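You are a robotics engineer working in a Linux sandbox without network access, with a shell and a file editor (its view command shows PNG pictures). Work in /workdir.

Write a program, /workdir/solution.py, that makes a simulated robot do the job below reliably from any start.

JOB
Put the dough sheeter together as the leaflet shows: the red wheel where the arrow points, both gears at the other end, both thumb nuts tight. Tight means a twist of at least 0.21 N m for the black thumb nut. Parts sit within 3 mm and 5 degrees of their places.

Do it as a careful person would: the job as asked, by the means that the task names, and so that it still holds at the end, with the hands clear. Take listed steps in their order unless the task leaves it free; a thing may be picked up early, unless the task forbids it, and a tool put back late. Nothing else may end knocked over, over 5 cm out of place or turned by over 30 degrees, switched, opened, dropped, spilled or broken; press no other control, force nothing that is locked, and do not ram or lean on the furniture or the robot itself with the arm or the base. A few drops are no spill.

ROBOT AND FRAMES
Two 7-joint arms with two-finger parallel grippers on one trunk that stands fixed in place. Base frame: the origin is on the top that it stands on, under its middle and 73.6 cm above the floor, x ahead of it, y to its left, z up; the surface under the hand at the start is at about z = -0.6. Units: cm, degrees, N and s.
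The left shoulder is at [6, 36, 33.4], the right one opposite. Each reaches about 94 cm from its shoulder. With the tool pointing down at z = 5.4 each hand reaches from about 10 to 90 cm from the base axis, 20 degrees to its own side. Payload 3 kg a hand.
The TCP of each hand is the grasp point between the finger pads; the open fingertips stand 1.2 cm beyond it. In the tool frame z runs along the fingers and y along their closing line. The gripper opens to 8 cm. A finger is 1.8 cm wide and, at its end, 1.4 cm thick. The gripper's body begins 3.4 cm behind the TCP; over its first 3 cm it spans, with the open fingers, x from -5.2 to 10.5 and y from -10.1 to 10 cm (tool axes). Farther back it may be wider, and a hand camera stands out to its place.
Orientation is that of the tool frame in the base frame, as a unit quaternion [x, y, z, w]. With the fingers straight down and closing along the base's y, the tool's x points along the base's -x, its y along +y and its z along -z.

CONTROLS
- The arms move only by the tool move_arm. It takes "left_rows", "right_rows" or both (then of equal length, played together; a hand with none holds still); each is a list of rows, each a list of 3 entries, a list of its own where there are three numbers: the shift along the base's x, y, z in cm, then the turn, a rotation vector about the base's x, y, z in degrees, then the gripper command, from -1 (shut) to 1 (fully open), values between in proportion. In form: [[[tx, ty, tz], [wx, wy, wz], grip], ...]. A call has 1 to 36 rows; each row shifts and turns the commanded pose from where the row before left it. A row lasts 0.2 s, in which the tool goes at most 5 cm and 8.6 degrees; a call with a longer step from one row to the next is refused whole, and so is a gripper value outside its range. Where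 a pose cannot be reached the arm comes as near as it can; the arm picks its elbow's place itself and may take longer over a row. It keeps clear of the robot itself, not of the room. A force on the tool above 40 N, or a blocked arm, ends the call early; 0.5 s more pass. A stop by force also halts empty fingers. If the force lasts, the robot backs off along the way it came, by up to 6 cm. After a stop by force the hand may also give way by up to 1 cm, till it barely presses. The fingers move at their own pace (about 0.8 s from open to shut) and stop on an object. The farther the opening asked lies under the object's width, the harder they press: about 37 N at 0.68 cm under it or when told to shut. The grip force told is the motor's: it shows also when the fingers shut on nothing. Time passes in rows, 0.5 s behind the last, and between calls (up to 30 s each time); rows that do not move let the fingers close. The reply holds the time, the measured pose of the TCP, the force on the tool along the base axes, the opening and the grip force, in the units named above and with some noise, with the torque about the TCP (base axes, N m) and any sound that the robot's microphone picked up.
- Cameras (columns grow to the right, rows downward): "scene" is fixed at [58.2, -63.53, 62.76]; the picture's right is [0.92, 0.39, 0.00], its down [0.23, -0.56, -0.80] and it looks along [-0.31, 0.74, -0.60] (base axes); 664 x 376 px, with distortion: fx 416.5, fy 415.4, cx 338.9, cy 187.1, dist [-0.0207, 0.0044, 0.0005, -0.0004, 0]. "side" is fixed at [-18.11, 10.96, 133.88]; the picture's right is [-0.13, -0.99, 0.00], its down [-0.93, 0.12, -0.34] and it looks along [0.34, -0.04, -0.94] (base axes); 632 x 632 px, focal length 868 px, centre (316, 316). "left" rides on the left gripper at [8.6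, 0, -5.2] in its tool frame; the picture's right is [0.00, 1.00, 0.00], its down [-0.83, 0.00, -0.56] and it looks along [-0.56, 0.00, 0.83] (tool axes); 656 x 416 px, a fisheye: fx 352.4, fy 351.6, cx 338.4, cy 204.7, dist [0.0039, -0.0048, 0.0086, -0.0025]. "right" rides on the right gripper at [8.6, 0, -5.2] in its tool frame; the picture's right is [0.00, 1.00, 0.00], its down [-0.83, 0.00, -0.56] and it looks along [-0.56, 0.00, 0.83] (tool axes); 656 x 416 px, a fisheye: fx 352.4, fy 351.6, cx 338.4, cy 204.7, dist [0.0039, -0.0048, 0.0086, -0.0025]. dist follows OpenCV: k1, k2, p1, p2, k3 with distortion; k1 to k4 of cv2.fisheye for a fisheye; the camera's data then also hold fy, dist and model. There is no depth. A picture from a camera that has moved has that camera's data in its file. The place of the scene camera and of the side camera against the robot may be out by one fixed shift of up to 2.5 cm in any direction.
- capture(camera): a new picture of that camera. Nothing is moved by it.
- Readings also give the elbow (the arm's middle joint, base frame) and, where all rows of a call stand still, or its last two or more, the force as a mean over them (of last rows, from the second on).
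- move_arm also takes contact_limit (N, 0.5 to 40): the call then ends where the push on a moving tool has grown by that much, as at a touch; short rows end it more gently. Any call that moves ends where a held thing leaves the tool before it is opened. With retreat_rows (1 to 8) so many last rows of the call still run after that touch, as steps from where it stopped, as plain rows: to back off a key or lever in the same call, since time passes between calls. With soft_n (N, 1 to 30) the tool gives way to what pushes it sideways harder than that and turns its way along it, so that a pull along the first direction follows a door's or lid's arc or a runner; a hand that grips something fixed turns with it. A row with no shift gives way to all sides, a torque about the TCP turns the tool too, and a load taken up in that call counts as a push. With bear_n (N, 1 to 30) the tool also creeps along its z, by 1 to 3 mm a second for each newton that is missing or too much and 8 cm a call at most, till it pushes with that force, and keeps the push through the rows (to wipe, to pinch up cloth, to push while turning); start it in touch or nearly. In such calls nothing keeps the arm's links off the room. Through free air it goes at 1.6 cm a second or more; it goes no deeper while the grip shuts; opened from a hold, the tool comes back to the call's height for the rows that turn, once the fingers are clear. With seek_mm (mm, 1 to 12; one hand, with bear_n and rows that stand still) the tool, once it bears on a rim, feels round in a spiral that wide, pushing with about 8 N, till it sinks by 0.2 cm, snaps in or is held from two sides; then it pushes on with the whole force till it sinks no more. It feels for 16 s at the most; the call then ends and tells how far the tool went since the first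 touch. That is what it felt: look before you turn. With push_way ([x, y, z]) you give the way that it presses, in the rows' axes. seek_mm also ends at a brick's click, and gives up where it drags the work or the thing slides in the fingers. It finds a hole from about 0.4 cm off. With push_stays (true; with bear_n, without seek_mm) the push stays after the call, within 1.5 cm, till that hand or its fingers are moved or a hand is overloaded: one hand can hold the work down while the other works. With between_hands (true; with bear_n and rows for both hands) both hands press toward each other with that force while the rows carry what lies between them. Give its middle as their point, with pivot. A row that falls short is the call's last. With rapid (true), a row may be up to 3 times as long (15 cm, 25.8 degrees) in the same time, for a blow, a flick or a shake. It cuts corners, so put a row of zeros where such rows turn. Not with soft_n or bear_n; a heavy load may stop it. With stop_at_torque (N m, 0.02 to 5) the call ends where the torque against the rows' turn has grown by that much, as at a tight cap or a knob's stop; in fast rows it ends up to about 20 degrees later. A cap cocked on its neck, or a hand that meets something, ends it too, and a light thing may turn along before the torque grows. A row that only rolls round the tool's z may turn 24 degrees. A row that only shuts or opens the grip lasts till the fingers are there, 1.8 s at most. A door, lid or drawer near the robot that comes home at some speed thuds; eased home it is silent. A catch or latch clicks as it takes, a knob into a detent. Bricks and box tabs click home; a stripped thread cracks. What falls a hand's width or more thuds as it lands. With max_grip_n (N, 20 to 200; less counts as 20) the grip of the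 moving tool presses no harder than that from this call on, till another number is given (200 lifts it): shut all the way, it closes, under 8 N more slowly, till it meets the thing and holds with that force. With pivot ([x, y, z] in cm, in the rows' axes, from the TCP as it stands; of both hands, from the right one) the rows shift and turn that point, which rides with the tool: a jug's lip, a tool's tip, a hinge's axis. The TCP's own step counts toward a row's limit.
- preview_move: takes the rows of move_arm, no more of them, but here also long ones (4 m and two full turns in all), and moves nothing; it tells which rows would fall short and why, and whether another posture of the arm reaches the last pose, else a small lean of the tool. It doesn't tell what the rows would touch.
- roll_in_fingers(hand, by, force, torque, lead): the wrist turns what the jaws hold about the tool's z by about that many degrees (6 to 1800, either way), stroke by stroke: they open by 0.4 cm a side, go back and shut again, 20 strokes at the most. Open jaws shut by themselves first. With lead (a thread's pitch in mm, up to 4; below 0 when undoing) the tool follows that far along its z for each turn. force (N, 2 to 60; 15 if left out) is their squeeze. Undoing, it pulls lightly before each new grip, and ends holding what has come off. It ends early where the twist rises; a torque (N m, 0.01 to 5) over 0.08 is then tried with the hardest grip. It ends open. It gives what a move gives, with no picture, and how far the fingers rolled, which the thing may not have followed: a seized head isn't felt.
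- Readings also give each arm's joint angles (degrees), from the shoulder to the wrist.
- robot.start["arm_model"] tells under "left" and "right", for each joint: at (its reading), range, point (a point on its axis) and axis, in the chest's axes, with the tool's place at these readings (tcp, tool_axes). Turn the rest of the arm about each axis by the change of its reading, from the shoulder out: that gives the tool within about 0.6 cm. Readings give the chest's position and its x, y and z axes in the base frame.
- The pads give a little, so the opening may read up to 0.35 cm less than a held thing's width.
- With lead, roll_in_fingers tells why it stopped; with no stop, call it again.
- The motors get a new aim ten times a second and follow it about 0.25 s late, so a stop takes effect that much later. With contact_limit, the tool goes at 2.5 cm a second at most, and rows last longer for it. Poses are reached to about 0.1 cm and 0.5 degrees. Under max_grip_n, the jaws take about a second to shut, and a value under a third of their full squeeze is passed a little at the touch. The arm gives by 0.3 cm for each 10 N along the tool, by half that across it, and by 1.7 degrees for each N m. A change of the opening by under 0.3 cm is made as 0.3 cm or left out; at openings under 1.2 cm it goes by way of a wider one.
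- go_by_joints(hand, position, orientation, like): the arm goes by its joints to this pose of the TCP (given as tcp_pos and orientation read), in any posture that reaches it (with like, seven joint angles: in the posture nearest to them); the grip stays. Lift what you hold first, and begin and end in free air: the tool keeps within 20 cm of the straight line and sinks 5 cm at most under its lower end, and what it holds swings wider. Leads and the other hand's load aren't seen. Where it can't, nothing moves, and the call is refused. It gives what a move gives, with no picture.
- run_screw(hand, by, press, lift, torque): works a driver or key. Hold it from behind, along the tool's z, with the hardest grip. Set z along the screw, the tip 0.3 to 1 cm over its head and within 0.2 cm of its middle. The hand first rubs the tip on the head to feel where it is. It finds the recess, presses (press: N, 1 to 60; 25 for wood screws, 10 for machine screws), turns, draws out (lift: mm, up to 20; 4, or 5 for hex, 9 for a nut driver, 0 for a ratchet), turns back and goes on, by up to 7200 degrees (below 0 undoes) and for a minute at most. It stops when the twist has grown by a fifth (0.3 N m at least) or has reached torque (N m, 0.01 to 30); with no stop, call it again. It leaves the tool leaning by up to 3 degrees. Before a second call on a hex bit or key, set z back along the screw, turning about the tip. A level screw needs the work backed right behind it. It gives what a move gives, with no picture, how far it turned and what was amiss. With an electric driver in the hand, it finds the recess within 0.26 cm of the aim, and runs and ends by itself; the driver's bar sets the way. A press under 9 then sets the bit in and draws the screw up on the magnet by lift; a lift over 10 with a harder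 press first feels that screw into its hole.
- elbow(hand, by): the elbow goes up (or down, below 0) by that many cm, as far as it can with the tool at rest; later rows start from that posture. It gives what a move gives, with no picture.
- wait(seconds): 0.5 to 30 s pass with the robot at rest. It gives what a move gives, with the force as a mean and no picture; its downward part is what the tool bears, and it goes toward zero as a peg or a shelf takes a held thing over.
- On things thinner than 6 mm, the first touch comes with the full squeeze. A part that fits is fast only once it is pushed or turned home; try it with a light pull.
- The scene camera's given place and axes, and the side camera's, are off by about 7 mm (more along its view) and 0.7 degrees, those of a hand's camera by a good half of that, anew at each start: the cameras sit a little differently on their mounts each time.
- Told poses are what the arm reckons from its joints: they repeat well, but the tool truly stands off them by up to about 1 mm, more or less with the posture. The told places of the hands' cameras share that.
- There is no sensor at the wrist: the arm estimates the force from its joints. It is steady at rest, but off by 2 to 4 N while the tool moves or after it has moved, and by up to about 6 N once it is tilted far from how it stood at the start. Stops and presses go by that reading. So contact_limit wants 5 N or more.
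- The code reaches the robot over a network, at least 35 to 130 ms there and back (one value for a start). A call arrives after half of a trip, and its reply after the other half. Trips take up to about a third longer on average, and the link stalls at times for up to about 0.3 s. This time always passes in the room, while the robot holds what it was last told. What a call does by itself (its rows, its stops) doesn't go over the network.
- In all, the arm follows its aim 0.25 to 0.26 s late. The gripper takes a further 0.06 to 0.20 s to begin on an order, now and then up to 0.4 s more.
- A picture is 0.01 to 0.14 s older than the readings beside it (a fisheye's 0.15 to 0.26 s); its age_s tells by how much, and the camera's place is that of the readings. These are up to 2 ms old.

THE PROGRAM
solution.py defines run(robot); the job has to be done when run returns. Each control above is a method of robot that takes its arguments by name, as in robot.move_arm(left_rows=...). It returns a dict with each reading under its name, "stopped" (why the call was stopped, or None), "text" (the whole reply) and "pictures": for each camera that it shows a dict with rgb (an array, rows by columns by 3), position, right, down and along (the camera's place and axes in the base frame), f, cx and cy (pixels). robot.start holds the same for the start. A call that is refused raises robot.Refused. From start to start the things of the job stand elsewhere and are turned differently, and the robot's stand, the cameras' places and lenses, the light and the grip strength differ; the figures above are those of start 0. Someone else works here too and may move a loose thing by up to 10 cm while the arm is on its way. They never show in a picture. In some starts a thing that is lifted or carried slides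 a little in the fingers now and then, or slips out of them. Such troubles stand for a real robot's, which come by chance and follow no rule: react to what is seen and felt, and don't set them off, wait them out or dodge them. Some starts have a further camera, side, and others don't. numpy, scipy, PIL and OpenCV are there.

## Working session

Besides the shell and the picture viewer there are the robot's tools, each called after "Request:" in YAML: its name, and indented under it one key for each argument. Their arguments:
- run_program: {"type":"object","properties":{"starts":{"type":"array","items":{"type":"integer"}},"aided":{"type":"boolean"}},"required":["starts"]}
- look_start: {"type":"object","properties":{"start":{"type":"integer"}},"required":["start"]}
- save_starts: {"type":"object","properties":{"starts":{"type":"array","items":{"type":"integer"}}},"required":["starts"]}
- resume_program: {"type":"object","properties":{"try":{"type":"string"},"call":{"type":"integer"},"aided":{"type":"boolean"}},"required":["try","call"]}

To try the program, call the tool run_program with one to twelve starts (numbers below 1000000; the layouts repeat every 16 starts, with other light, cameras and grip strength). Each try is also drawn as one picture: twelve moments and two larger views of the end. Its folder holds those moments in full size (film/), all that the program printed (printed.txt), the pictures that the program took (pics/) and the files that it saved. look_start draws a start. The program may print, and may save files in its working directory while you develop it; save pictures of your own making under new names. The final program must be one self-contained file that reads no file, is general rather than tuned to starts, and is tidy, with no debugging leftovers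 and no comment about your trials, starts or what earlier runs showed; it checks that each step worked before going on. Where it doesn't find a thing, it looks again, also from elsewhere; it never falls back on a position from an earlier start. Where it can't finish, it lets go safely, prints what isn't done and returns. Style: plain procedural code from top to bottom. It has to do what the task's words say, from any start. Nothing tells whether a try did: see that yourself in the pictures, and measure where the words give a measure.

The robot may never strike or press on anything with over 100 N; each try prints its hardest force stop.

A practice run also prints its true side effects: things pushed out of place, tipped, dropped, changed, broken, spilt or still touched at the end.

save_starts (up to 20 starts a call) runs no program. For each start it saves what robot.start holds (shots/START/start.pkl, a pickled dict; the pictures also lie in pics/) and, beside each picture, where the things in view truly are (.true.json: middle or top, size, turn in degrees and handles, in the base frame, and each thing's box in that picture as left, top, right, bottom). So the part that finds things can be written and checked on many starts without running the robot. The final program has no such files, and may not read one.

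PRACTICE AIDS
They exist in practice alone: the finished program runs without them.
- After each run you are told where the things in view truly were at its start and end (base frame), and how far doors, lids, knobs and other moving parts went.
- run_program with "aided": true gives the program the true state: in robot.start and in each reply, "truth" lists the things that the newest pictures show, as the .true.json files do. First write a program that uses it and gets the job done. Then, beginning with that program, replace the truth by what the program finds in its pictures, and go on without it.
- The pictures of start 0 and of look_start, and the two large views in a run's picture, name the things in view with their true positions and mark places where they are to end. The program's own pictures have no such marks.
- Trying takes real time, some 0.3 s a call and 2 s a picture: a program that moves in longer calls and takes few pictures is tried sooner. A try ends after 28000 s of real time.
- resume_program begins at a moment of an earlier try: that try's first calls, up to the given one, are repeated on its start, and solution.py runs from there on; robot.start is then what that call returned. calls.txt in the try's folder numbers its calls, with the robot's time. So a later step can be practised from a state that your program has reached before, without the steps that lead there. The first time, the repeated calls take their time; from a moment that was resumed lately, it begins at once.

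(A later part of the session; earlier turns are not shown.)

```bash
cd /workdir; cat src/i_a_grips.py
```

```text
# ---------------------------------------------------------------- planning grips

# The leaflet's steps: what is fitted, its name, and its place in the frame.
STEPS = ([('wheel roller', 'wheel roller', (0, 0, SLOT_FLOOR + 1.02))]
         + [('block', 'lower block', (a * UPRIGHT_X, 0, SLOT_FLOOR + 3.16)) for a in SIGNS]
         + [('plain roller', 'plain roller', (0, 0, SLOT_FLOOR + 5.3))]
         + [('block', 'upper block', (a * UPRIGHT_X, 0, SLOT_FLOOR + 7.44)) for a in SIGNS]
         + [('bridge', 'bridge', (0, 0, UPRIGHT_TOP))]
         + [('nut', 'thumb nut', (a * UPRIGHT_X, a * STUD_Y, UPRIGHT_TOP + BRIDGE_THICKNESS + 0.75)) for a in SIGNS]
         + [('plate', 'feed plate', (0, a * PIN_Y, PIN_POST_TOP)) for a in SIGNS])
HALF_TURNS = [np.eye(3), turn(Z, 180)]
ROLLS = [turn(X, roll) for roll in range(-45, 46, 15)]
SYMMETRIES = {'wheel roller': ROLLS, 'plain roller': ROLLS, 'bridge': HALF_TURNS, 'plate': HALF_TURNS,
              'block': HALF_TURNS + [turn(X, 180), turn(Y, 180)], 'nut': spun([np.eye(3)], range(0, 360, 20))}
# The attitudes that a part can be set down in: the right ones, then the wrong ones.
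FACES = {'block': [[np.eye(3), turn(X, 180)], [turn(axis, 90 * a) for axis in (X, Y) for a in SIGNS]],
         'plain roller': [ROLLS], 'wheel roller': [[turn(Y, -5) @ roll for roll in ROLLS]],
         **dict.fromkeys(('nut', 'plate', 'bridge'), [[np.eye(3)], [turn(Y, 180)]])}
LEAST_GAP, STEEPEST, HOVER, STAND_OFF = 0.2, 56, 0.7, 8
MEETING_PLACES = [(42, 0, 32), (48, 0, 38), (38, 0, 40)]


def loosened(width, slack=0.7):
    """The opening at which the fingers are clear of a width."""
    return np.clip(np.add(width, slack), 1.3, 8)


def grip_family(scale, width, closings, spots, offsets, pitches, exact=True):
    """Grips that put a spot of the part at an offset from the TCP; spots and offsets end with a cost."""
    return [{'tool': pose(np.multiply(spot[:3], scale), closing @ turn(Y, pitch)) @ pose((-aside, 0, -depth)),
             'width': width * scale, 'cost': spot[3] + cost, 'exact': exact}
            for closing in closings for spot in spots for aside, depth, cost in offsets for pitch in pitches]


def make_grips(job, kind):
    """The ways to hold a part. With an exact grip it can go to its place; the others only serve to lay it elsewhere."""
    scale = job['frame']['scale']
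    across, along = [half @ DOWN for half in HALF_TURNS], [turn(Z, 90 * a) @ DOWN for a in SIGNS]
    middle, pitches, around = [(0, 0, 0, 0)], range(-40, 41, 10), range(-180, 180, 10)
    if 'roller' in kind:
        balance = 0.5 if kind == 'wheel roller' else -0.3
        grips = grip_family(scale, 4.0, across, [(x, 0, 0, 1.5 * abs(x - balance)) for x in np.arange(-4.5, 4.6, 0.75)],
                            [(0, 0, 0)], range(-50, 51, 5))
        if kind == 'wheel roller':
            grips += grip_family(scale, 1.23, along, [(9.28, 0, 2.4, 25)], [(0, 0, 0)], pitches, False)
    elif kind == 'bridge':
        offsets = [(0, 0.55, 0), (0, 0.9, 1)]
        grips = grip_family(scale, 1.38, across[:1], [(x, 0, 1.75, 1.5 * abs(x)) for x in np.arange(-2.7, 2.8, 0.9)],
                            offsets, pitches)
        grips += grip_family(scale, 6.72, along[:1], [(0, 0, 1.75, 5)], offsets, pitches, False)
        grips += grip_family(scale, 5.88, across[:1], [(x, 0, 0.4, 4 + abs(x)) for x in (-7, -5, 0, 5, 7)],
                             [(0, 1, 0)], around, False)
    elif kind == 'plate':
        grips = grip_family(scale, 0.49, along, [(5.415, y, 1.6, abs(y)) for y in (-1.8, -0.9, 0, 0.9, 1.8)],
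                            [(0, 0.55, 0), (0, 0.9, 1.5)], pitches)
        grips += grip_family(scale, 5.66, across, [(0, 0, 0.3, 2), (5.3, 0, 1.2, 3)],
                             [(0, 0.5, 0), (0, 1.1, 1)], around, False)
    elif kind == 'nut':
        grips = grip_family(scale, 2.86, across[:1], [(0, 0, 0.2, 0)], [(0, 0.65, 0), (0, 0.95, 2)], [0])
        grips += grip_family(scale, 2.86, across[:1], [(0, 0, 0.1, 0)],
                             [(0, 0.3, 0), (0, 0.65, 0.5), (0, 1, 2)], around, False)
    else:
        offsets = [(aside, depth, 3 * abs(aside) + cost) for aside in (-0.45, 0, 0.45)
                   for depth, cost in ((0.55, 0), (0.85, 0.3), (1.15, 1.5))]
        grips = grip_family(scale, 2.26, along[:1], middle, offsets, range(-90, 90, 10))
        offsets = [(0, depth, 2 * depth) for depth in (0.55, 1.0, 1.4)]
        grips += grip_family(scale, 2.8, across[:1], middle, offsets, range(-90, 90, 10), False)
        grips += grip_family(scale, 2.2, [turn(X, 90) @ DOWN], middle, offsets, range(-90, 90, 10), False)
    gaps = hand_room(job, model_points(MODELS[kind]) * scale, [grip['tool'] for grip in grips],
                     [grip['width'] + 0.5 for grip in grips])
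    return [grip for grip, gap in zip(grips, gaps) if gap > 0.12]


def points_near(scene, place, radius=24):
    return scene['points'][scene['tree'].query_ball_point(place, radius)]


def tool_gaps(job, points, tools, openings):
    """The least gaps between the hand at these poses and the points, the table or the walls."""
    tools = np.asarray(tools)
    tips = np.array([(0.9 * a, b, 1.2) for a, b in CORNERS]) * np.ones((len(tools), 1, 1))
    tips[..., 1] *= np.reshape(openings, (-1, 1)) / 2 + 1.42
    walls = [wall_room(job, corners @ tools[:, :3, :3].transpose(0, 2, 1) + tools[:, None, :3, 3]).min(1)
             for corners in (job['hand points'], tips)]
    return np.min([hand_room(job, points, tools, openings), walls[0] - 0.3, walls[1] + 0.1], 0)


def shaft_gaps(job, points, tools, openings, back=0.0, least=LEAST_GAP):
    """The same for the whole way in: straight down, and then by so much along the fingers."""
    tools, gaps = np.asarray(tools), np.ones(len(tools))
    openings = np.broadcast_to(openings, len(tools))
    stations = [(along, 0) for along in np.arange(0, back + 0.1, 0.8)] + [(back, up) for up in (1, 2, 3.5, 5.5, 8, 11)]
    for along, up in stations:
        left = gaps >= least
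        if left.any():
            moved = tools[left]
            moved[:, :3, 3] += up * Z - along * moved[:, :3, 2]
            gaps[left] = np.minimum(gaps[left], tool_gaps(job, points, moved, openings[left]))
    return gaps


def tilt_cost(tool):
    return (slant(-tool[:3, 2]) / 14) ** 2


def strain(scene, tool):
    """What a leaning tool costs, more if it points away from the arm, and a wrist near its end."""
    outward = unit((tool[:3, 3] - scene['arm']['point'][0])[:2]) @ tool[:2, 2]
    return (tilt_cost(tool) + 6 * max(0, outward - 0.25)
            + 0.4 * max(0, abs(bearing_and_roll(scene['arm'], tool)[1] + 45) - 140))


def blinded(scene, tool):
    """Whether something stands between the camera and the fingers."""
    return scene['tree'].query(apply(tool, np.linspace(1, 0.3, 12)[:, None] * NOMINAL_MOUNT[:3, 3]))[0].min() < 0.5


def ways_in(job, scene, thing, goal, seats, width, spare=0.0):
    """For each seat in the hand, the ways for a part to its place: cost, tool pose, and how far short the hand stops.

    A block slides down the rest of its slot. spare is room for the seat to turn out otherwise.
    """
    points, ways, least = points_near(scene, goal[:3, 3]), [[] for _ in seats], LEAST_GAP - 0.1 + spare / 3
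    trials = [(index, goal @ pose(axes=symmetry) @ inverse(seat))
              for index, seat in enumerate(seats) for symmetry in SYMMETRIES[thing['kind']]]
    trials = [(index, tool) for index, tool in trials
              if slant(-tool[:3, 2]) < 48 - 10 * spare and not ('roller' in thing['kind'] and abs(tool[2, 1]) > 0.14)]
    slot = UPRIGHT_TOP * thing['scale'] + table_height(job) - goal[2, 3]
    for short in np.arange(slot - 0.1 - 2 * spare, 0, -0.3).tolist()[::-1] if thing['kind'] == 'block' else [0]:
        if trials:
            tools = [shifted(tool, Z * short) for _, tool in trials]
            gaps = shaft_gaps(job, points, tools, loosened(width), least=least)
            for (index, tool), gap in zip(trials, gaps):
                if gap >= least:
                    blind = thing['kind'] == 'plate' and blinded(scene, shifted(tool, 1.2 * Z))
                    ways[index].append((strain(scene, tool) + short + 1.2 / gap + 8 * blind, tool, short))
            trials = [trial for trial, gap in zip(trials, gaps) if gap < 0.35]
    return [sorted(found, key=lambda way: way[0]) for found in ways]


def grudge(job, tool):
    """What it costs to come back to a grip that has been tried."""
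    return sum(cost for old, cost in job['tried'] if distance(tool, old) < 1.5 and angle_between(tool, old) < 25)


def ways_to_take(job, scene, thing, grips):
    """Grips for which the hand has room where the part lies, open and shut, the best first."""
    others = points_near(scene, thing['pose'][:3, 3])
    points = np.concatenate([others, thing_points(thing)])
    trials = [(grip, thing['pose'] @ pose(axes=symmetry) @ grip['tool'])
              for grip in grips for symmetry in SYMMETRIES[thing['kind']]]
    trials = sorted([(grip['cost'] + strain(scene, tool) + grudge(job, tool), grip, tool)
                     for grip, tool in trials if slant(-tool[:3, 2]) < STEEPEST], key=lambda trial: trial[0])
    for first in range(0, len(trials), 100):
        costs, grips, tools = zip(*trials[first:first + 100])
        widths = [grip['width'] for grip in grips]
        options = [(slack, back, loosened(widths, slack)) for slack in (0.7, 1.2, 2.0) for back in (0, 2.4)]
        gaps = np.minimum([shaft_gaps(job, points, tools, openings, back) for _, back, openings in options],
                          shaft_gaps(job, others, tools, widths))
        extra = (np.where(gaps >= LEAST_GAP, 1.2 / np.maximum(gaps, 0.1), np.inf)
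                 + [[1 / slack + back / 2] for slack, back, _ in options])
        for index in np.argsort(costs + extra.min(0))[:np.isfinite(extra.min(0)).sum()]:
            _, back, openings = options[extra[:, index].argmin()]
            yield {'cost': costs[index] + extra[:, index].min(), 'grip': grips[index], 'tool': tools[index],
                   'opening': openings[index], 'back': back}


def pinches(thing, tools, openings):
    """How deep a small part lies between the pads at these poses, and how wide it is there."""
    x, y, z = in_tools(tools, thinned(thing_points(thing), 0.25))
    depth = np.minimum(1.2 - z, 1.2 - np.abs(x)) * (np.abs(y) < openings[:, None] / 2)
    bite = np.zeros(len(tools))
    for level in np.arange(0.1, 1.01, 0.1):
        inside = depth > level
        width = np.where(inside, y, -9).max(1) - np.where(inside, y, 9).min(1)
        bite += 0.1 * ramp(width / np.ptp(model_points(thing['model']), axis=0)[:2].max() / thing['scale'], 0.45, 0.62)
    return bite


def leaning_tools(values):
    """Tool poses from rows that begin with a bearing, a pitch and a roll; their places are still to be filled in."""
    tools = np.tile(np.eye(4), (len(values), 1, 1))
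    tools[:, :3, :3] = Rotation.from_euler('ZYX', values[:, :3], degrees=True).as_matrix() @ DOWN
    return tools


def overreach(arm, tools):
    """How much too near to the shoulder, or too far from it, the wrist is at these tool poses."""
    spans = np.linalg.norm(tools[:, :3, 3] - 25 * tools[:, :3, 2] - arm['point'][1], axis=1)
    return np.maximum(0, np.abs(spans - 55) - 20)


def best_values(job, judge, low, high):
    """Searches from all bearings for the rows of values that a judge rates highest."""
    chance, low, high = job['chance'], np.r_[-720, low], np.r_[720, high]
    values = chance.uniform(low, high, (24, 100, len(low)))
    values[..., 0] = 15 * (np.arange(24)[:, None] + chance.random((24, 100)))
    values = np.concatenate([rows[np.argsort(-judge(rows)[0])[:2]] for rows in values])
    for kept in np.geomspace(48, 8, 26).astype(int):
        shape = (len(values), 420 // len(values))
        steps = chance.normal(0, np.r_[100, (high - low)[1:]], (*shape, len(low)))
        steps *= 10 ** chance.uniform(-2, -0.9, (*shape, 1))
        trials = np.clip(values[:, None] + steps * (np.arange(shape[1]) > 0)[:, None], low, high)
        worth = judge(trials.reshape(-1, len(low)))[0].reshape(shape)
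        values = trials[np.arange(shape[0]), worth.argmax(1)][np.argsort(-worth.max(1))[:kept]]
    return values


def cramped_ways(job, scene, thing):
    """Searches all leanings of the hand for some pinch of a small part where no regular grip has room."""
    middle = thing['pose'][:3, 3]
    others, beside = (thinned(points_near(scene, middle, radius), 0.3) for radius in (20, 9))
    points = np.concatenate([others, thinned(thing_points(thing), 0.2)])

    def judge(values):
        tools = leaning_tools(values)
        tools[:, :3, 3] = middle - (tools[:, :3, :3] @ values[:, 3:6, None])[..., 0]
        bite, gaps = pinches(thing, tools, values[:, 6]), shaft_gaps(job, points, tools, values[:, 6], least=0.1)
        for closing in (0.5, 1):
            free = gaps >= 0.1
            openings = values[free, 6] + closing * (2.2 - values[free, 6])
            gaps[free] = np.clip(shaft_gaps(job, beside, tools[free], openings, least=0.1), 0.1, gaps[free])
        worth = (np.minimum(gaps, 0.45) + 0.3 * np.minimum(gaps, 0.7) + np.minimum(bite, 0.55) + 0.3 * bite
                 - 0.04 * np.abs(values[:, 4]) - (values[:, 1] / 140) ** 2 - (values[:, 2] / 60) ** 2
                 - 0.05 * overreach(scene['arm'], tools) - [grudge(job, tool) / 40 for tool in tools])
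        return worth, tools, bite, gaps

    found = best_values(job, judge, (-55, -25, -0.8, -2.5, 0.3, 3), (55, 25, 0.8, 2.5, 2.2, 8))
    for values, worth, tool, bite, gap in zip(found, *judge(found)):
        debug('cramped', round(worth, 2), round(bite, 2), round(gap, 2), values.round(1))
        if bite > 0.35 and gap > max(0.12, 0.5 - 0.05 * thing['tries']):
            grip = {'tool': inverse(thing['pose']) @ tool @ pose(values[4] * Y), 'width': 2.6 * thing['scale'],
                    'exact': False}
            yield {'cost': -worth, 'tool': tool, 'opening': values[6], 'back': 0, 'aside': values[4], 'grip': grip}


def free_height(scene, tool, cover, least):
    """How far over a pose the hand, with what it holds, is in free air, or else has the most room."""
    heights = np.arange(least, 24, 1.5)
    rooms = scene['tree'].query(apply(tool, cover) + heights[:, None, None] * Z, distance_upper_bound=2.4)[0].min(1)
    return heights[np.argmax(np.minimum(rooms, 3) - 0.03 * heights)]


def posture_over(job, hand, scene, tool, height, aside=0.0):
    """A posture over a tool pose from which the arm can go straight down to it, or None."""
    above = shifted(tool, Z * height + aside)
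    for joints, _ in clear_postures(job, hand, [above], scene, 1.0, with_hand=False):
        way = follow(job['arms'][hand], joints, between(above, shifted(tool, -Z * 0.3)))
        if way is not None and arm_room(job, hand, way, scene, with_hand=False).min() > 0.6:
            return joints
    return None


def stretch(job, hand, places):
    """How far places are from an arm's handiest distance."""
    return np.abs(np.linalg.norm(places[..., :2] - job['arms'][hand]['point'][0, :2], axis=-1) - 52)


def hands_for(job, place):
    return sorted(HANDS, key=lambda hand: stretch(job, hand, place) - 4 * (hand == job['busy']))


def planning_scene(job, hand, without):
    """The surroundings as they will be once the other arm has made way."""
    other, arm = OTHER[hand], job['arms'][OTHER[hand]]
    at = tool_at(arm, PARKED)
    parked = {other + '_joint angles': PARKED, other + '_tcp_pos': at[:3, 3],
              other + '_orientation': Rotation.from_matrix(at[:3, :3]).as_quat()}
    return surroundings({**job, 'reply': {**job['reply'], **parked}}, hand, without)


def plan_take(job, hand, scene, thing, ways, can_finish):
    """The first of the ways to take a part that the arm reaches and can go on from."""
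    tried = []
    for way in ways:
        if any(angle_between(way['tool'], old) < 7 and distance(way['tool'], old) < 1 for old in tried):
            continue
        cover = np.concatenate([scene['cover'], thinned(thing_points(thing, inverse(way['grip']['tool'])), 1)])
        height = free_height(scene, way['tool'], cover, 7.5)
        joints = posture_over(job, hand, scene, way['tool'], height, -way['back'] * way['tool'][:3, 2])
        if joints is None:
            tried.append(way['tool'])
        elif can_finish(way['grip']):
            return {**way, 'hand': hand, 'joints': joints, 'height': height}
    return None


def plan_fitting(job, thing, goal, without=()):
    """A way to take a part so that it can go straight to its place, or None."""
    grips = [grip for grip in job['grips'][thing['kind']] if grip['exact']]
    plans = []
    for hand in hands_for(job, thing['pose'][:3, 3]):
        if thing['kind'] == 'nut' and overreach(job['arms'][hand], pose(goal[:3, 3], DOWN)[None])[0] > 0:
            continue
        scene = planning_scene(job, hand, [thing, *without])
        ways = ways_in(job, scene, thing, goal, [inverse(grip['tool']) for grip in grips], grips[0]['width'], 0.3)
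        usable = [{**grip, 'cost': grip['cost'] + found[0][0], 'ways': found}
                  for grip, found in zip(grips, ways) if found]
        plan = plan_take(job, hand, scene, thing, ways_to_take(job, scene, thing, usable), lambda grip: any(
            posture_over(job, hand, scene, tool, 11) is not None for _, tool, _ in grip['ways'][:4]))
        if plan:
            plans.append(plan)
            if plan['cost'] < 11:
                break
    return min(plans, key=lambda plan: plan['cost'], default=None)


def lies_right(thing):
    """Whether a part lies on the face that it is fitted on, more or less."""
    return max(face[2] @ thing['pose'][2, :3] for face in FACES[thing['kind']][0]) > 0.7


def ways_to_rest(job, thing, seat, width):
    """How a part that sits so in the hand can be laid on the open table: cost, whether on a wrong face, and pose."""
    ways = []
    for wrong, faces in enumerate(FACES[thing['kind']]):
        for face in faces:
            for ease in (0, -7, 7, -14, 14) if thing['kind'] in ('block', 'nut') else (0,):
                at = pose(axes=face @ turn(seat[1, :3], ease))
                at[:3, 3] = 35, 0, table_height(job) - thing_points(thing, at)[:, 2].min()
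                tool = at @ inverse(seat)
                if slant(-tool[:3, 2]) < STEEPEST and tool_gaps(job, np.zeros((0, 3)), [tool], width + 1)[0] > 0.1:
                    ways.append((40 * wrong + abs(ease) + tilt_cost(tool) / 2, wrong, at))
                    break
    return sorted(ways, key=lambda way: way[0])


def resting_cost(job, thing, seat, width):
    """What it costs to lay a part that sits so in the hand on its right face, or None if that can't be done."""
    return next((cost for cost, wrong, _ in ways_to_rest(job, thing, seat, width) if not wrong), None)


def ways_to_pass(job, thing, seat, width):
    """How the other hand can take a part over and lay it right: its tool in the holder's axes, and the width."""
    fingers = [surface_points(finger_solids(opening), 0.3) for opening in (width, loosened(width, 1.2))]
    points = np.concatenate([group_points(HAND_BODY, 0.8), thing_points(thing, seat), *fingers])
    ways = []
    for grip in job['grips'][thing['kind']]:
        cost = resting_cost(job, thing, inverse(grip['tool']), grip['width'])
        if cost is not None:
            tools = np.array([seat @ pose(axes=symmetry) @ grip['tool'] for symmetry in SYMMETRIES[thing['kind']]])
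            gaps = np.min([hand_room(job, points, tools @ pose(-back * Z), loosened(grip['width'], slack))
                           for back, slack in ((0, 0.9), (0, 1.6), (1, 1.6), (2, 1.6), (4, 1.6))], 0)
            ways += [(grip['cost'] + cost + 3 / gap + 5 * tool[2, 2], tool, grip['width'])
                     for tool, gap in zip(tools, gaps) if gap > 0.3]
    return [way[1:] for way in sorted(ways, key=lambda way: way[0])]


def plan_meeting(job, giver, taking):
    """Postures of the giving and of the taking arm in which their hands face each other in the open air, or None."""
    taker, line, plans = OTHER[giver], unit(Z - taking[:3, 2]), []
    scenes = {hand: planning_scene(job, hand, []) for hand in HANDS}
    across = unit(job['arms'][taker]['point'][0] - job['arms'][giver]['point'][0])
    facing = Rotation.align_vectors([across], [line])[0].as_matrix()
    for place in MEETING_PLACES:
        for roll in range(0, 360, 30):
            tool = pose(place, turn(across, roll) @ facing)
            found = [clear_postures(job, hand, [target], scenes[hand], WAY_MARGIN, count=1)
                     for hand, target in ((giver, tool), (taker, tool @ taking @ pose(-STAND_OFF * Z)))]
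            if all(found):
                plans.append([options[0][0] for options in found])
    return min(plans, default=None, key=lambda plan: sum(
        posture_cost(job['arms'][hand], joints, PARKED) for hand, joints in zip((giver, taker), plan)))


def plan_laying_down(job, hand, scene, thing, seat, width):
    """The poses of a part and the tool on a free spot, best one that both arms reach, and a posture; or None."""
    heights = scene['points'][:, 2] - table_height(job)
    low, tall = (cKDTree(scene['points'][(heights > least) & (heights < 22), :2], balanced_tree=False)
                 for least in (-1, 3.5))
    spots = GRID[::8, ::8][(on_table(job, 9) & (GRID[..., 0] > 15))[::8, ::8]]
    room, walls = low.query(spots)[0], wall_room(job, np.c_[spots, np.full(len(spots), 50)])
    cost = (np.maximum(0, 13 - np.minimum(tall.query(spots)[0], walls - 2)) + np.maximum(0, 6 - room) + 100 * (room < 3)
            + 0.04 * np.linalg.norm(spots - thing['pose'][:2, 3], axis=1) + 0.3 * np.maximum(0, 24 - spots[:, 0])
            + sum(4 * (np.linalg.norm(spots - old[:2, 3], axis=1) < 6) for old, _ in job['tried'][-3:])
            + sum(0.5 * np.maximum(0, stretch(job, side, spots) - (15 if side == hand else 19)) for side in HANDS))
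    tried = 0
    for _, _, lying in ways_to_rest(job, thing, seat, width)[:2]:
        for spot in spots[np.argsort(cost)[:300]]:
            points = points_near(scene, (*spot, 0), 32)
            poses = [pose((*spot, lying[2, 3]), axes) for axes in spun([lying[:3, :3]], range(0, 360, 30))]
            for at in sorted(poses, key=lambda at: strain(scene, at @ inverse(seat))):
                tool = at @ inverse(seat)
                if (low.query(thinned(thing_points(thing, at), 1)[:, :2])[0].min() > 1.5
                        and hand_room(job, points, [tool], width + 2)[0] > 0.9
                        and shaft_gaps(job, points, [tool], width + 1, least=0.1)[0] > 0.1
                        and not crowds_the_frame(job, {**thing, 'pose': at})):
                    joints, tried = posture_over(job, hand, scene, tool, 8), tried + 1
                    if joints is not None:
                        return {'at': at, 'tool': tool, 'joints': joints, 'height': 8}
                    if tried > 80:
                        return None
    return None


def plan_shifting(job, thing, without=()):
    """A way to take a part so that this hand or the other can lay it down elsewhere on its right face, or None."""
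    grips = []
    for grip in job['grips'][thing['kind']]:
        cost = resting_cost(job, thing, inverse(grip['tool']), grip['width'])
        if cost is not None or not lies_right(thing):
            grips.append({**grip, 'cost': grip['cost'] + (40 if cost is None else cost)})
    scenes = {hand: planning_scene(job, hand, [thing, *without]) for hand in hands_for(job, thing['pose'][:3, 3])}

    def can_finish(grip):
        hold = thing, inverse(grip['tool']), grip['width']
        if resting_cost(job, *hold) is None and not cramped:
            return ways_to_pass(job, *hold)
        return plan_laying_down(job, hand, scene, *hold)

    for cramped in (False, True) if size_of(thing) < 3 else (False,):
        for hand, scene in scenes.items():
            ways = cramped_ways(job, scene, thing) if cramped else ways_to_take(job, scene, thing, grips)
            plan = plan_take(job, hand, scene, thing, ways, can_finish)
            if plan:
                return plan
    return None


def way_out(job, thing):
    """Where a small part may be drawn to: out between the frame's pin posts, or else towards more room."""
    frame, points = job['frame'], thinned(thing_points(thing), 0.6)
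    x, y, _ = apply(inverse(frame['pose']), thing['pose'][:3, 3])
    if abs(x) < UPRIGHT_X and abs(y) < 4.5:
        return frame['pose'][:3, :2] @ (-x, (np.copysign(5.5, y) if abs(x) < 1.3 else np.clip(y, -2.4, 2.4)) - y)
    others = np.concatenate([thing_points(other) for other in lying_things(job, [thing]) + [FEET]])
    low, tall = (cKDTree(others[others[:, 2] > least, :2]) for least in (max(points[:, 2].min(), 0) + 0.3, 5))

    def room_after(way):
        swept = np.concatenate([points + share * way for share in np.linspace(0.15, 1, 8)])
        end = thing['pose'][:3, 3] + way
        return (min(tall.query(end[:2])[0], wall_room(job, end + 50 * Z))
                - 0.5 * min(stretch(job, hand, end) for hand in HANDS)
                + 100 * min(low.query(swept[:, :2])[0].min(), 0.5))

    return max((5 * axes[:, 0] for axes in spun([np.eye(3)], range(0, 360, 15))), key=room_after)


def plan_dragging(job, hand, thing):
    """A way to set a fingertip on a small part that can't be taken and to draw it out, or None."""
    top, way = np.r_[thing['pose'][:2, 3], thing_points(thing)[:, 2].max()], way_out(job, thing)
    scene = planning_scene(job, hand, [thing])
    points = thinned(points_near(scene, top), 0.3)

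    def judge(values):
        tools = leaning_tools(values)
        tips = np.array([(0.8 * a, 5.3 * b, 1.2) for a, b in CORNERS]) @ tools[:, :3, :3].transpose(0, 2, 1)
        tools[:, :3, 3] = top + values[:, 3:4] * unit(way) - tips[np.arange(len(tips)), tips[..., 2].argmin(1)]
        gaps, moved = np.ones(len(tools)), tools.copy()
        for part, up in ((0, 0), (0, HOVER), (0.5, 0), (1, 0)):
            moved[:, :3, 3] = tools[:, :3, 3] + part * values[:, 4:5] * way + up * Z
            gaps = np.minimum(gaps, tool_gaps(job, points, moved, 8))
        free = gaps > 0.1
        gaps[free] = np.clip(shaft_gaps(job, points, moved[free], 8, least=0.1), 0.1, gaps[free])
        worth = (np.minimum(gaps, 0.5) + 0.2 * gaps + 0.35 * values[:, 4] * (gaps > 0.1)
                 - 0.1 * values[:, 3] - 0.4 * np.maximum(0, values[:, 3] - 0.3) - (values[:, 1] / 100) ** 2
                 - 0.03 * np.maximum(0, 5 - np.abs(values[:, 2])) - 0.08 * overreach(scene['arm'], tools)
                 - [grudge(job, tool) / 40 for tool in tools])
        return worth, tools, gaps

    found = best_values(job, judge, (-66, -22, -0.4, 0.3), (66, 22, 1.0 if thing['kind'] == 'nut' else 0.5, 1))
    for values, _, tool, gap in zip(found, *judge(found)):
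        debug('dragging', round(gap, 2), values.round(1), way)
        pull = values[4] * way
        height = free_height(scene, shifted(tool, pull), scene['cover'], 7.5)
        joints = posture_over(job, hand, scene, tool, height, pull)
        if joints is not None and gap > max(0.11, 0.3 - 0.03 * thing['tries']):
            return {'hand': hand, 'joints': joints, 'height': height, 'tool': tool, 'pull': pull}
    return None


def neighbours(job, thing, reach):
    """The other loose parts that come so near to a part, the nearest first."""
    tree = cKDTree(thing_points(thing))
    gaps = [(tree.query(thinned(thing_points(other), 0.5))[0].min(), other)
            for other in loose_parts(job) if other is not thing]
    return [other for gap, other in sorted(gaps, key=lambda pair: pair[0]) if gap < reach]


def burdens(job, thing):
    """The parts that would be caught if a part were lifted."""
    swept = np.concatenate([thinned(thing_points(thing), 0.4) + Z * height for height in np.arange(0.4, 5, 0.4)])
    return [other for other in neighbours(job, thing, 2)
            if other['pose'][2, 3] > thing_points(thing)[:, 2].min() + 0.3 and least_gap(other, swept) < -0.15]


def blockers(job, thing):
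    """The parts that leave the hand no room at a part."""
    near = neighbours(job, thing, 8)
    for other in near:
        if plan_shifting(job, thing, [other]):
            yield other
    if len(near) > 1 and plan_shifting(job, thing, near):
        yield from near


def crowds_the_frame(job, thing):
    """Whether a part lies on the frame's base, or where the fitted rollers would be in the way of the hand."""
    frame = job['frame']
    local = apply(inverse(frame['pose']), thing_points(thing))
    outside = (np.abs(local[:, :2]) - np.multiply((10, 8.5), frame['scale'])).max(1).min()
    if outside > 8 or thing['kind'] == 'wheel roller':
        return False
    fitted = np.concatenate([thing_points(make_thing(kind, goal_of(job, place), frame['scale']))
                             for kind, _, place in STEPS if 'roller' in kind and kind != thing['kind']])
    if outside < -0.3 or cKDTree(fitted[:, :2]).query(thing_points(thing)[:, :2])[0].min() < 1:
        return True
    points = np.r_[fitted, thing_points(frame)]
    scene = {'points': points, 'tree': cKDTree(points), 'arm': job['arms']['left']}
    return not any(slant(-way['tool'][:3, 2]) < 35
                   for way in ways_to_take(job, scene, thing, job['grips'][thing['kind']]))
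```

```bash
cd /workdir; cat src/j_work.py
```

```text
# ---------------------------------------------------------------- taking and laying down

TOUCH = 7


def creep(job, hand, target, limit=TOUCH):
    """Goes to a pose, the last of the way slowly, and stops at a touch; tells whether it got there."""
    way = target[:3, 3] - job['aim'][hand][:3, 3]
    near = shifted(target, -2 * unit(way))
    if np.linalg.norm(way) > 3.5 and not glide(job, hand, near, step=0.5, contact_limit=limit):
        return False
    return glide(job, hand, target, step=0.2, contact_limit=limit)


def rise(job, hand, height):
    return glide(job, hand, shifted(job['aim'][hand], Z * height), step=0.7)


def still_there(job, hand, thing):
    """Corrects a part's pose by a picture from where the hand is; tells whether the part shows there."""
    view = take_view(job, hand)
    at, share = fit_thing(job, [view], thing, thing['pose'], (0.3, 0.3, 0.01, 0.1, 0.1, 2), (9, 6, 4, 2))
    match = colour_match(job, [view], thing, at)
    debug('still there', view['name'], round(share, 2), match and round(match, 2), at[:3, 3] - thing['pose'][:3, 3], round(angle_between(at, thing['pose']), 1))
    if match is None:
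        return True
    if share + 0.1 * match < max(0.3, 0.47 - 0.03 * thing['tries']) or distance(at, thing['pose']) > 0.7:
        return False
    thing['pose'] = at
    return True


def find_seat(job, view, spread):
    """Corrects how the held part sits in the hand, and searches wider if it has slid."""
    held = job['held']
    thing, pads = held['thing'], view['tool'] @ pose((0, 0, 0.4))
    start = view['tool'] @ held['seat']
    at, share = fit_thing(job, [view], thing, start, spread, (10, 6, 4, 3, 2), pads)
    if 0 < share < 0.8 * held['share']:
        debug('seat doubtful', round(share, 2))
        for pitch in (0, -4, 4, -9, 9, -16, 16, -25, 25):
            for slide in ((0, 0), (0, 0.4), (0.4, 0), (-0.4, 0), (0, 0.9), (0, -0.4), (0, -0.9)):
                guess = pads @ nudge(np.array([slide[0], 0, slide[1], 0, pitch, 0.0])) @ inverse(pads) @ start
                trial = fit_thing(job, [view], thing, guess, (0.3, 0.1, 0.3, 1, 5, 1), (16, 10, 6, 4, 3, 2), pads)
                at, share = max((at, share), (trial[0], trial[1] - 0.04), key=lambda fit: fit[1])
            if share > 0.85 * held['share']:
                break
    debug('seat', view['name'], round(share, 2), (inverse(pads) @ at @ inverse(start) @ pads)[:3, 3], rotation_vector((inverse(pads) @ at @ inverse(start) @ pads)[:3, :3]))
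    if share > 0.25:
        held['seat'], held['share'], thing['pose'] = inverse(view['tool']) @ at, share, at


def take(job, thing, plan):
    """Picks a part up; tells whether the hand now holds it in free air."""
    hand, grip = plan['hand'], inverse(thing['pose']) @ plan['tool']
    take_turn(job, hand)
    job['busy'], back = hand, pose((0, 0, -plan['back']))
    job['tried'].append((plan['tool'], 4))
    if not travel(job, hand, plan['joints'], surroundings(job, hand)):
        job['tried'].append((plan['tool'], 16))
        return False
    set_opening(job, hand, plan['opening'])
    if not still_there(job, hand, thing):
        return False
    there = creep(job, hand, shifted(thing['pose'] @ grip @ back, 3 * Z)) and still_there(job, hand, thing)
    lying = thing['pose']
    for station in [shifted(lying @ grip @ back, 3 * Z), lying @ grip @ back] + [lying @ grip] * (plan['back'] > 0):
        there = there and creep(job, hand, station)
    off = inverse(tool_now(job, hand)) @ lying @ grip
    debug('take', hand, there, off[:3, 3])
    if there:
        set_opening(job, hand, 0)
        debug('closed', opening_now(job, hand), round(plan['grip']['width'], 2), job['reply'][hand + '_wrist_force'], job['reply'][hand + '_grasp_force'])
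        if abs(opening_now(job, hand) - plan['grip']['width']) < (0.3 if plan['grip']['exact'] else 0.9):
            slide = nudge(np.r_[off[:3, 3] * (1, 0, 1) - Y * plan.get('aside', 0), rotation_vector(off[:3, :3]) * Y])
            job['held'] = {'hand': hand, 'thing': thing, 'seat': slide @ inverse(grip), 'share': 0.45,
                           'opening': opening_now(job, hand), 'origin': {**plan, 'at': lying, 'tool': lying @ grip}}
            if creep(job, hand, shifted(job['aim'][hand], Z), 30) and rise(job, hand, plan['height'] - 1):
                debug('lifted', opening_now(job, hand), job['reply'][hand + '_wrist_force'], job['reply'][hand + '_moment'])
                spread = (0.05, 0.1, 0.05, 0.5, 1, 0.5) if plan['grip']['exact'] else (0.3, 0.3, 0.3, 8, 8, 8)
                find_seat(job, take_view(job, hand), spread)
                return True
            creep(job, hand, lying @ grip, 15)
            job['held'], thing['pose'] = None, lying
        set_opening(job, hand, plan['opening'])
    job['tried'].append((plan['tool'], 16))
    out = job['aim'][hand] @ back
    above = shifted(out, Z * max(1, plan['tool'][2, 3] + plan['height'] - out[2, 3]))
    glide(job, hand, out, above, step=0.5, contact_limit=25)
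    return False


def drag(job, thing, plan):
    """Reaches in over a part, presses a fingertip lightly on it and draws it back the same way."""
    hand, grip = plan['hand'], inverse(thing['pose']) @ plan['tool']
    take_turn(job, hand)
    job['tried'].append((plan['tool'], 6))
    if not travel(job, hand, plan['joints'], surroundings(job, hand)):
        return
    set_opening(job, hand, 8)
    end = shifted(plan['tool'], plan['pull'] + HOVER * Z)
    if creep(job, hand, shifted(end, 2 * Z)) and still_there(job, hand, thing) and creep(job, hand, end):
        tool = thing['pose'] @ grip
        if creep(job, hand, shifted(tool, HOVER * Z)):
            creep(job, hand, shifted(tool, -0.5 * Z))
            debug('drag touch', tool_now(job, hand)[:3, 3] - tool[:3, 3], job['reply'][hand + '_wrist_force'], take_view(job, hand)['name'])
        if distance(job['aim'][hand], tool) < 0.55:
            glide(job, hand, shifted(job['aim'][hand], -0.2 * Z), step=0.1)
            debug('drag pressed', tool_now(job, hand)[:3, 3] - tool[:3, 3], job['reply'][hand + '_wrist_force'])
            glide(job, hand, shifted(job['aim'][hand], plan['pull']), step=0.2, contact_limit=14)
            debug('dragged', tool_now(job, hand)[:3, 3] - tool[:3, 3], job['reply'][hand + '_wrist_force'], take_view(job, hand)['name'])
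            thing['pose'] = shifted(thing['pose'], (tool_now(job, hand)[:3, 3] - tool[:3, 3]) * (1, 1, 0))
        glide(job, hand, shifted(job['aim'][hand], Z * (end[2, 3] - job['aim'][hand][2, 3])), end, step=0.3)
    rise(job, hand, plan['tool'][2, 3] + plan['height'] - job['aim'][hand][2, 3])


def let_go(job, height):
    held, job['held'] = job['held'], None
    set_opening(job, held['hand'], loosened(held['opening']))
    rise(job, held['hand'], height)


def hand_over(job):
    """Turns the held part over by passing it to the other hand, if a way is found."""
    held = job['held']
    giver, taker, thing = held['hand'], OTHER[held['hand']], held['thing']
    for taking, width in ways_to_pass(job, thing, held['seat'], held['opening'])[:4]:
        meeting = plan_meeting(job, giver, taking)
        if meeting and travel(job, giver, meeting[0], surroundings(job, giver)):
            break
    else:
        return
    debug('meeting', meeting, taking[:3, 3], taking[:3, 2], width)
    grip = inverse(held['seat']) @ taking
    set_opening(job, taker, loosened(width, 1.6))
    if travel(job, taker, meeting[1], surroundings(job, taker)):
        find_seat(job, take_view(job, giver), (0.1, 0.1, 0.1, 1, 2, 1))
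        tool = thing['pose'] @ grip
        steady(job, taker, tool @ pose(-3 * Z))
        debug('facing', take_view(job, taker)['name'], (inverse(tool_now(job, taker)) @ tool)[:3, 3])
        if creep(job, taker, tool):
            set_opening(job, taker, 0)
        debug('passing', opening_now(job, taker), (inverse(tool_now(job, taker)) @ tool)[:3, 3], job['reply'][taker + '_wrist_force'], take_view(job, taker)['name'])
        if abs(opening_now(job, taker) - width) < 0.5:
            held.update(hand=taker, seat=inverse(grip), opening=opening_now(job, taker), share=0.45, origin=None)
        free = OTHER[held['hand']]
        set_opening(job, free, loosened(max(opening_now(job, free), width * (free == taker)), 1.2))
        glide(job, free, job['aim'][free] @ pose(-STAND_OFF * Z), step=0.5, contact_limit=15)
    take_turn(job, held['hand'])
    find_seat(job, take_view(job, held['hand']), (0.3, 0.3, 0.3, 4, 4, 4))


def lay_down(job):
    """Lays the held part on a free spot of the table, or else back where it was."""
    held = job['held']
    hand, thing = held['hand'], held['thing']
    scene = surroundings(job, hand)
    for plan in (plan_laying_down(job, hand, scene, thing, held['seat'], held['opening']), held['origin']):
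        if plan and travel(job, hand, plan['joints'], scene):
            for limit in (8, 12):
                if job['aim'][hand][2, 3] > plan['tool'][2, 3] + 0.25:
                    creep(job, hand, shifted(plan['tool'], -0.3 * Z), limit)
            debug('laid', plan['at'][:3, 3], tool_now(job, hand)[:3, 3] - plan['tool'][:3, 3])
            let_go(job, plan['height'])
            thing['pose'] = plan['at']
            return
    raise RuntimeError('there is no place to lay the ' + thing['kind'] + ' down')


# ---------------------------------------------------------------- fitting

# How far over its place a part first meets the frame; rollers and blocks meet the top of the slots.
ENTRIES = {'bridge': STUD_TOP - UPRIGHT_TOP, 'nut': STUD_TOP - UPRIGHT_TOP - BRIDGE_THICKNESS,
           'plate': PIN_TOP - PIN_POST_TOP}


def sight_in(job, local):
    """From a picture of the held part over the frame, the tool's pose that puts the part at a pose in the frame."""
    held, frame = job['held'], job['frame']
    view = take_view(job, held['hand'])
    find_seat(job, view, (0.03, 0.05, 0.03, 0.3, 0.5, 0.3))
    about = frame['pose'] @ pose(local[:3, 3])
    at, share = fit_thing(job, [view], frame, frame['pose'], (0.2, 0.2, 0.03, 0.05, 0.05, 0.5), (6, 4, 3, 2), about)
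    debug('frame', view['name'], round(share, 2), (inverse(about) @ at @ pose(local[:3, 3]))[:3, 3], rotation_vector((inverse(about) @ at)[:3, :3]))
    if share > 0.25:
        held['frame'] = at
    return held.get('frame', frame['pose']) @ local @ inverse(held['seat'])


def steady(job, hand, target):
    """Brings the tool to a pose, making up for the sag of the arm and the stick of its joints."""
    creep(job, hand, target, 10)
    for _ in range(3):
        now = tool_now(job, hand)
        off = np.r_[target[:3, 3] - now[:3, 3], rotation_vector(target[:3, :3] @ now[:3, :3].T)]
        if job['reply']['stopped'] or np.linalg.norm(off * (1, 1, 0.3, 0.05, 0.05, 0.15)) < 0.045:
            break
        aim = job['aim'][hand]
        glide(job, hand, pose(aim[:3, 3] + 0.6 * off[:3], nudge(0.6 * off)[:3, :3] @ aim[:3, :3]))


def push_home(job, tool, short, entry):
    """Lowers the tool with its part nearly to a pose, a little aside if it catches; tells whether the part went in."""
    hand = job['held']['hand']
    start = job['aim'][hand]
    depth = tool_now(job, hand)[2, 3] - tool[2, 3] - (short or -0.2)
    for aside in [(0, 0), (0, 0.12), (0, -0.12), (0.12, 0), (-0.12, 0)]:
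        over = shifted(start, job['frame']['pose'][:3, :2] @ aside)
        glide(job, hand, over, step=0.5)
        glide(job, hand, shifted(over, -Z * depth), step=0.2, contact_limit=12)
        debug('push', aside, tool_now(job, hand)[:3, 3] - tool[:3, 3], job['reply'][hand + '_wrist_force'], job['reply'][hand + '_moment'], take_view(job, hand)['name'])
        if tool_now(job, hand)[2, 3] - tool[2, 3] < short + min(0.5, 0.5 * entry):
            return True
        glide(job, hand, over, step=0.5)
    return False


def put_in(job, goal):
    """Takes the held part to its place and lets it go there; tells whether it went in."""
    held = job['held']
    hand, thing = held['hand'], held['thing']
    scene = surroundings(job, hand)
    for _, tool, short in ways_in(job, scene, thing, goal, [held['seat']], held['opening'])[0][:6]:
        height = free_height(scene, tool, scene['cover'], 3)
        joints = posture_over(job, hand, scene, tool, height)
        if joints is not None and travel(job, hand, joints, scene):
            break
    else:
        return False
    local = inverse(job['frame']['pose']) @ tool @ held['seat']
    entry = ENTRIES.get(thing['kind'], UPRIGHT_TOP + 1.1 - local[2, 3] / thing['scale']) * thing['scale']
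    debug('put in', thing['kind'], 'height', height, 'entry', round(entry, 2), 'short', short, 'tilt', round(slant(-tool[:3, 2])), joints)
    for _ in range(2):
        creep(job, hand, shifted(sight_in(job, local), Z * (entry + 0.5)), 10)
        tool = sight_in(job, local)
        steady(job, hand, shifted(tool, Z * (entry + 0.5)))
        if start_thread(job, goal, entry) if thing['kind'] == 'nut' else push_home(job, tool, short, entry):
            break
        rise(job, hand, tool[2, 3] + height - job['aim'][hand][2, 3])
    else:
        return False
    if thing['kind'] == 'nut':
        run_down(job, goal)
        rise(job, hand, height + 2)
    else:
        let_go(job, height - short)
    thing['pose'] = job['frame']['pose'] @ local
    return True


# ---------------------------------------------------------------- the thumb nuts

PITCH_MM, WEAK_GRIP_N = 1.25, 26
# Twists in N m: the one asked for, and with margins for the arm's estimate, where rolling and where tightening ends.
TIGHT, FIRM, SNUG = 0.21, 0.27, 0.36


def wrist_roll(job, hand):
    """How far the wrist is turned clockwise from the middle of its range."""
    arm = job['arms'][hand]
    return (joints_now(job, hand)[6] - arm['range'][6].mean()) * np.sign(arm['axis'][6] @ arm['tool'][:3, 2])


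def bear_down(job, degrees, **options):
    """Pushes the held nut down lightly while turning it clockwise about its own axis."""
    held = job['held']
    hand, count = held['hand'], max(2, int(np.ceil(abs(degrees) / 8)))
    rows = [[[0, 0, 0], [0, 0, -degrees / count], -1]] * count
    if degrees:
        options['pivot'] = (held['thing']['pose'][:3, 3] - tool_now(job, hand)[:3, 3]).tolist()
    take_reply(job, hand, job['robot'].move_arm(**{hand + '_rows': rows}, bear_n=6, **options))
    debug('bear', round(degrees), held['thing']['pose'][:3, 3], job['reply'][hand + '_wrist_force'], job['reply'][hand + '_moment'], job['reply']['stopped'])


def start_thread(job, goal, entry):
    """Sets the held nut on its stud and gives it a first turn; tells whether it has sunk on to the thread."""
    hand, thing = job['held']['hand'], job['held']['thing']
    glide(job, hand, shifted(job['aim'][hand], -1.2 * Z), step=0.1, contact_limit=6)
    debug('touch', thing['pose'][:3, 3] - goal[:3, 3])
    for seeking in (False, True):
        if seeking:
            bear_down(job, 0, seek_mm=3)
        if wrist_roll(job, hand) > -80:
            bear_down(job, -95 - wrist_roll(job, hand))
        bear_down(job, 200)
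        find_seat(job, take_view(job, hand), (0.1, 0.1, 0.4, 1, 1, 1))
        if thing['pose'][2, 3] < goal[2, 3] + entry - 0.3:
            return True
    return False


def tighten(job, hand):
    """Twists the nut between the fingers a little at a time; gives the twist that it bore, or None if it is gone."""
    opening, roll, twists = opening_now(job, hand), wrist_roll(job, hand), []
    glide(job, hand, job['aim'][hand] @ pose(axes=turn(Z, np.clip(roll, -120, 20) - roll - 4)))
    glide(job, hand, job['aim'][hand] @ pose(axes=turn(Z, 4)), job['aim'][hand] @ pose(axes=turn(Z, 6)))
    idle = job['reply'][hand + '_moment'][2]
    set_opening(job, hand, 0)
    while opening_now(job, hand) > opening / 2 and len(twists) < 24 and sum(twist > SNUG for twist in twists) < 3:
        glide(job, hand, job['aim'][hand] @ pose(axes=turn(Z, 2)))
        twists.append(job['reply'][hand + '_moment'][2] - idle)
    debug('twists', idle, np.array(twists))
    borne = sorted(twists)[-3] if len(twists) >= 3 else None
    if borne and borne > TIGHT and (borne <= SNUG or job['reply'][hand + '_grasp_force'] < WEAK_GRIP_N):
        # Pads that slip round the nut bite harder in a brisk turn.
        take_reply(job, hand, job['robot'].move_arm(**{hand + '_rows': [[[0, 0, 0], [0, 0, -20], -1]] * 3}))
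        debug('brisk', job['reply'][hand + '_moment'], job['reply'][hand + '_wrist_force'])
    set_opening(job, hand, opening)
    return borne


def centre_on(job, hand, place, opening):
    """Sets the open fingers squarely round the nut.

    The hand and the elbow wander while the wrist makes its strokes; if they have gone far, the arm sets out anew.
    """
    scene, joints = surroundings(job, hand), joints_now(job, hand)
    astray = np.linalg.norm(tool_now(job, hand)[:2, 3] - place[:2]) > 0.28
    if astray or abs(joints[2]) > 45 or arm_room(job, hand, joints[None], scene, with_hand=False)[0] < 3:
        rise(job, hand, place[2] + 5 - job['aim'][hand][2, 3])
        targets = [pose(place + 5 * Z, axes) for axes in spun([DOWN], range(0, 360, 45))]
        any(travel(job, hand, joints, scene) for joints, _ in clear_postures(job, hand, targets, scene, 1.0))
    set_opening(job, hand, opening)
    steady(job, hand, pose(place, turn(Z, heading(-job['aim'][hand][:3, 0])) @ DOWN))
    return np.linalg.norm(tool_now(job, hand)[:3, 3] - place) < 0.3


def nut_height(job, hand, thing, goal, reckoned):
    """How far over its place a picture shows the nut on its stud, or else what was reckoned."""
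    view, spread = take_view(job, hand), (0.05, 0.05, 0.3, 0.3, 0.3, 0.01)
    at, share = max((fit_thing(job, [view], thing, shifted(goal, Z * guess), spread, (10, 7, 5, 3, 2))
                     for guess in (reckoned, 0, 0.3, 0.6)), key=lambda fit: fit[1])
    debug('nut height', view['name'], round(reckoned, 2), round(share, 2), at[:3, 3] - goal[:3, 3])
    return max(0, at[2, 3] - goal[2, 3] if share > 0.33 else reckoned)


def run_down(job, goal):
    """Screws the nut that the hand has started down on to the bridge, till two twists in a row find it tight."""
    held, job['held'] = job['held'], None
    hand, thing, opening = held['hand'], held['thing'], held['opening'] + 1
    over, proofs = max(0.6, thing['pose'][2, 3] - goal[2, 3]), 0
    set_opening(job, hand, opening)
    for _ in range(18):
        if not centre_on(job, hand, goal[:3, 3] + Z * (over + 1), opening):
            continue
        degrees = min(720, 200 + 3600 * over / PITCH_MM)
        take_reply(job, hand, job['robot'].roll_in_fingers(hand=hand, by=degrees, force=18, torque=FIRM, lead=PITCH_MM))
        job['grip'][hand] = opening_now(job, hand) / 4 - 1
        resisted = 'twist' in (job['reply']['stopped'] or '')
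        debug('rolled', round(degrees), job['reply']['fingers rolled'], job['reply']['stopped'], tool_now(job, hand)[:3, 3] - goal[:3, 3], opening_now(job, hand), joints_now(job, hand))
        over = nut_height(job, hand, thing, goal, over - job['reply']['fingers rolled'] * PITCH_MM / 3600)
        if over < (0.35 if resisted else 0.01) and centre_on(job, hand, goal[:3, 3] + Z * (over + 1), opening):
            twist = tighten(job, hand)
            proofs = proofs + 1 + resisted if twist and twist > TIGHT else 0
            thing['tight'] = proofs >= 2
            if thing['tight'] or twist is None:
                return
    rise(job, hand, 6)
    raise RuntimeError('a thumb nut does not come tight')


# ---------------------------------------------------------------- the steps

def goal_of(job, place):
    return job['frame']['pose'] @ pose(np.multiply(place, job['frame']['scale']))


def is_fitted(job, kind, place):
    return any(thing['placed'] and thing['kind'] == kind and distance(thing['pose'], goal_of(job, place)) < 1
               for thing in job['things'])


def sits_after_all(job, hand, thing, goal):
    """Whether a part that was last seen at its place, or over it, proves to sit there. A nut has to be tight, too."""
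    if goal is None or np.linalg.norm(thing['pose'][:2, 3] - goal[:2, 3]) > 1:
        return False
    if thing['kind'] == 'nut' and not thing.get('tight'):
        return False
    thing['pose'] = min((goal @ pose(axes=symmetry) for symmetry in SYMMETRIES[thing['kind']]),
                        key=lambda at: angle_between(at, thing['pose']))
    return seated(job, hand, thing)


def find_dropped(job, goal):
    """After a slip: frees the hand and looks where the part has come to lie."""
    held, job['held'] = job['held'], None
    hand, thing = held['hand'], held['thing']
    print('The', thing['kind'], 'slipped out of the fingers; looking for it.')
    set_opening(job, hand, loosened(held['opening']))
    rise(job, hand, max(2, 24 + table_height(job) - job['aim'][hand][2, 3]))
    if not sits_after_all(job, hand, thing, goal):
        find_again(job, thing)


def move_one_away(job, thing, others):
    """Lays one of the parts that are in a part's way elsewhere; tells whether there was one to try."""
    for other in others:
        if other['tries'] <= thing['tries']:
            handle(job, other)
            return True
    return False


def make_room(job, thing):
    """For a part that can't be taken where it lies: draws it out if it is small, or else moves a neighbour."""
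    for hand in hands_for(job, thing['pose'][:3, 3]) if size_of(thing) < 3 else ():
        plan = plan_dragging(job, hand, thing)
        if plan:
            drag(job, thing, plan)
            return
    debug('no plan', thing['kind'])
    move_one_away(job, thing, blockers(job, thing))


def handle(job, thing, goal=None):
    """One attempt to fit a part; with no goal, or no grip that serves, to lay it on a better spot."""
    thing['tries'] += 1
    if (goal is not None and distance(thing['pose'], goal) < 2
            and sits_after_all(job, hands_for(job, goal[:3, 3])[0], thing, goal)):
        return
    if not inspect(job, thing):
        find_again(job, thing)
        return
    if move_one_away(job, thing, burdens(job, thing)):
        return
    plan = (goal is not None and plan_fitting(job, thing, goal)) or plan_shifting(job, thing)
    if not plan:
        make_room(job, thing)
        return
    debug('plan', thing['kind'], plan['hand'], 'exact' if 'ways' in plan['grip'] else 'shift', round(plan['cost'], 1), 'tilt', round(slant(-plan['tool'][:3, 2])), plan['grip']['tool'][:3, 3], round(plan['opening'], 1), plan['height'], plan['back'])
    try:
        if take(job, thing, plan):
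            if 'ways' in plan['grip'] and put_in(job, goal):
                seated(job, plan['hand'], thing)
            else:
                if resting_cost(job, thing, job['held']['seat'], job['held']['opening']) is None:
                    hand_over(job)
                lay_down(job)
    except InterruptedError:
        find_dropped(job, goal)


def fit_part(job, kind, name, place):
    """One step of the leaflet."""
    goal = goal_of(job, place)
    for _ in range(14):
        if is_fitted(job, kind, place):
            return
        checkpoint(job)
        if not loose_parts(job, kind):
            look_for(job, kind)
        if not loose_parts(job, kind):
            raise RuntimeError('the ' + name + ' was not found')
        thing = min(loose_parts(job, kind), key=lambda part: 15 * part['tries'] + 40 * len(burdens(job, part))
                    + distance(part['pose'], goal) - 100 * (distance(part['pose'], goal) < 3))
        handle(job, thing, goal)
    if not is_fitted(job, kind, place):
        raise RuntimeError('the ' + name + ' could not be fitted')


def clear_the_frame(job):
    """Moves the parts away that lie on the frame's base or that the rollers would lock in."""
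    for _ in range(24):
        checkpoint(job)
        crowding = [thing for thing in loose_parts(job) if crowds_the_frame(job, thing) and thing['tries'] < 9]
        debug('crowding', [(thing['kind'], thing['pose'][:3, 3]) for thing in crowding])
        if not crowding:
            return
        handle(job, min(crowding, key=lambda thing: thing['tries']))
```

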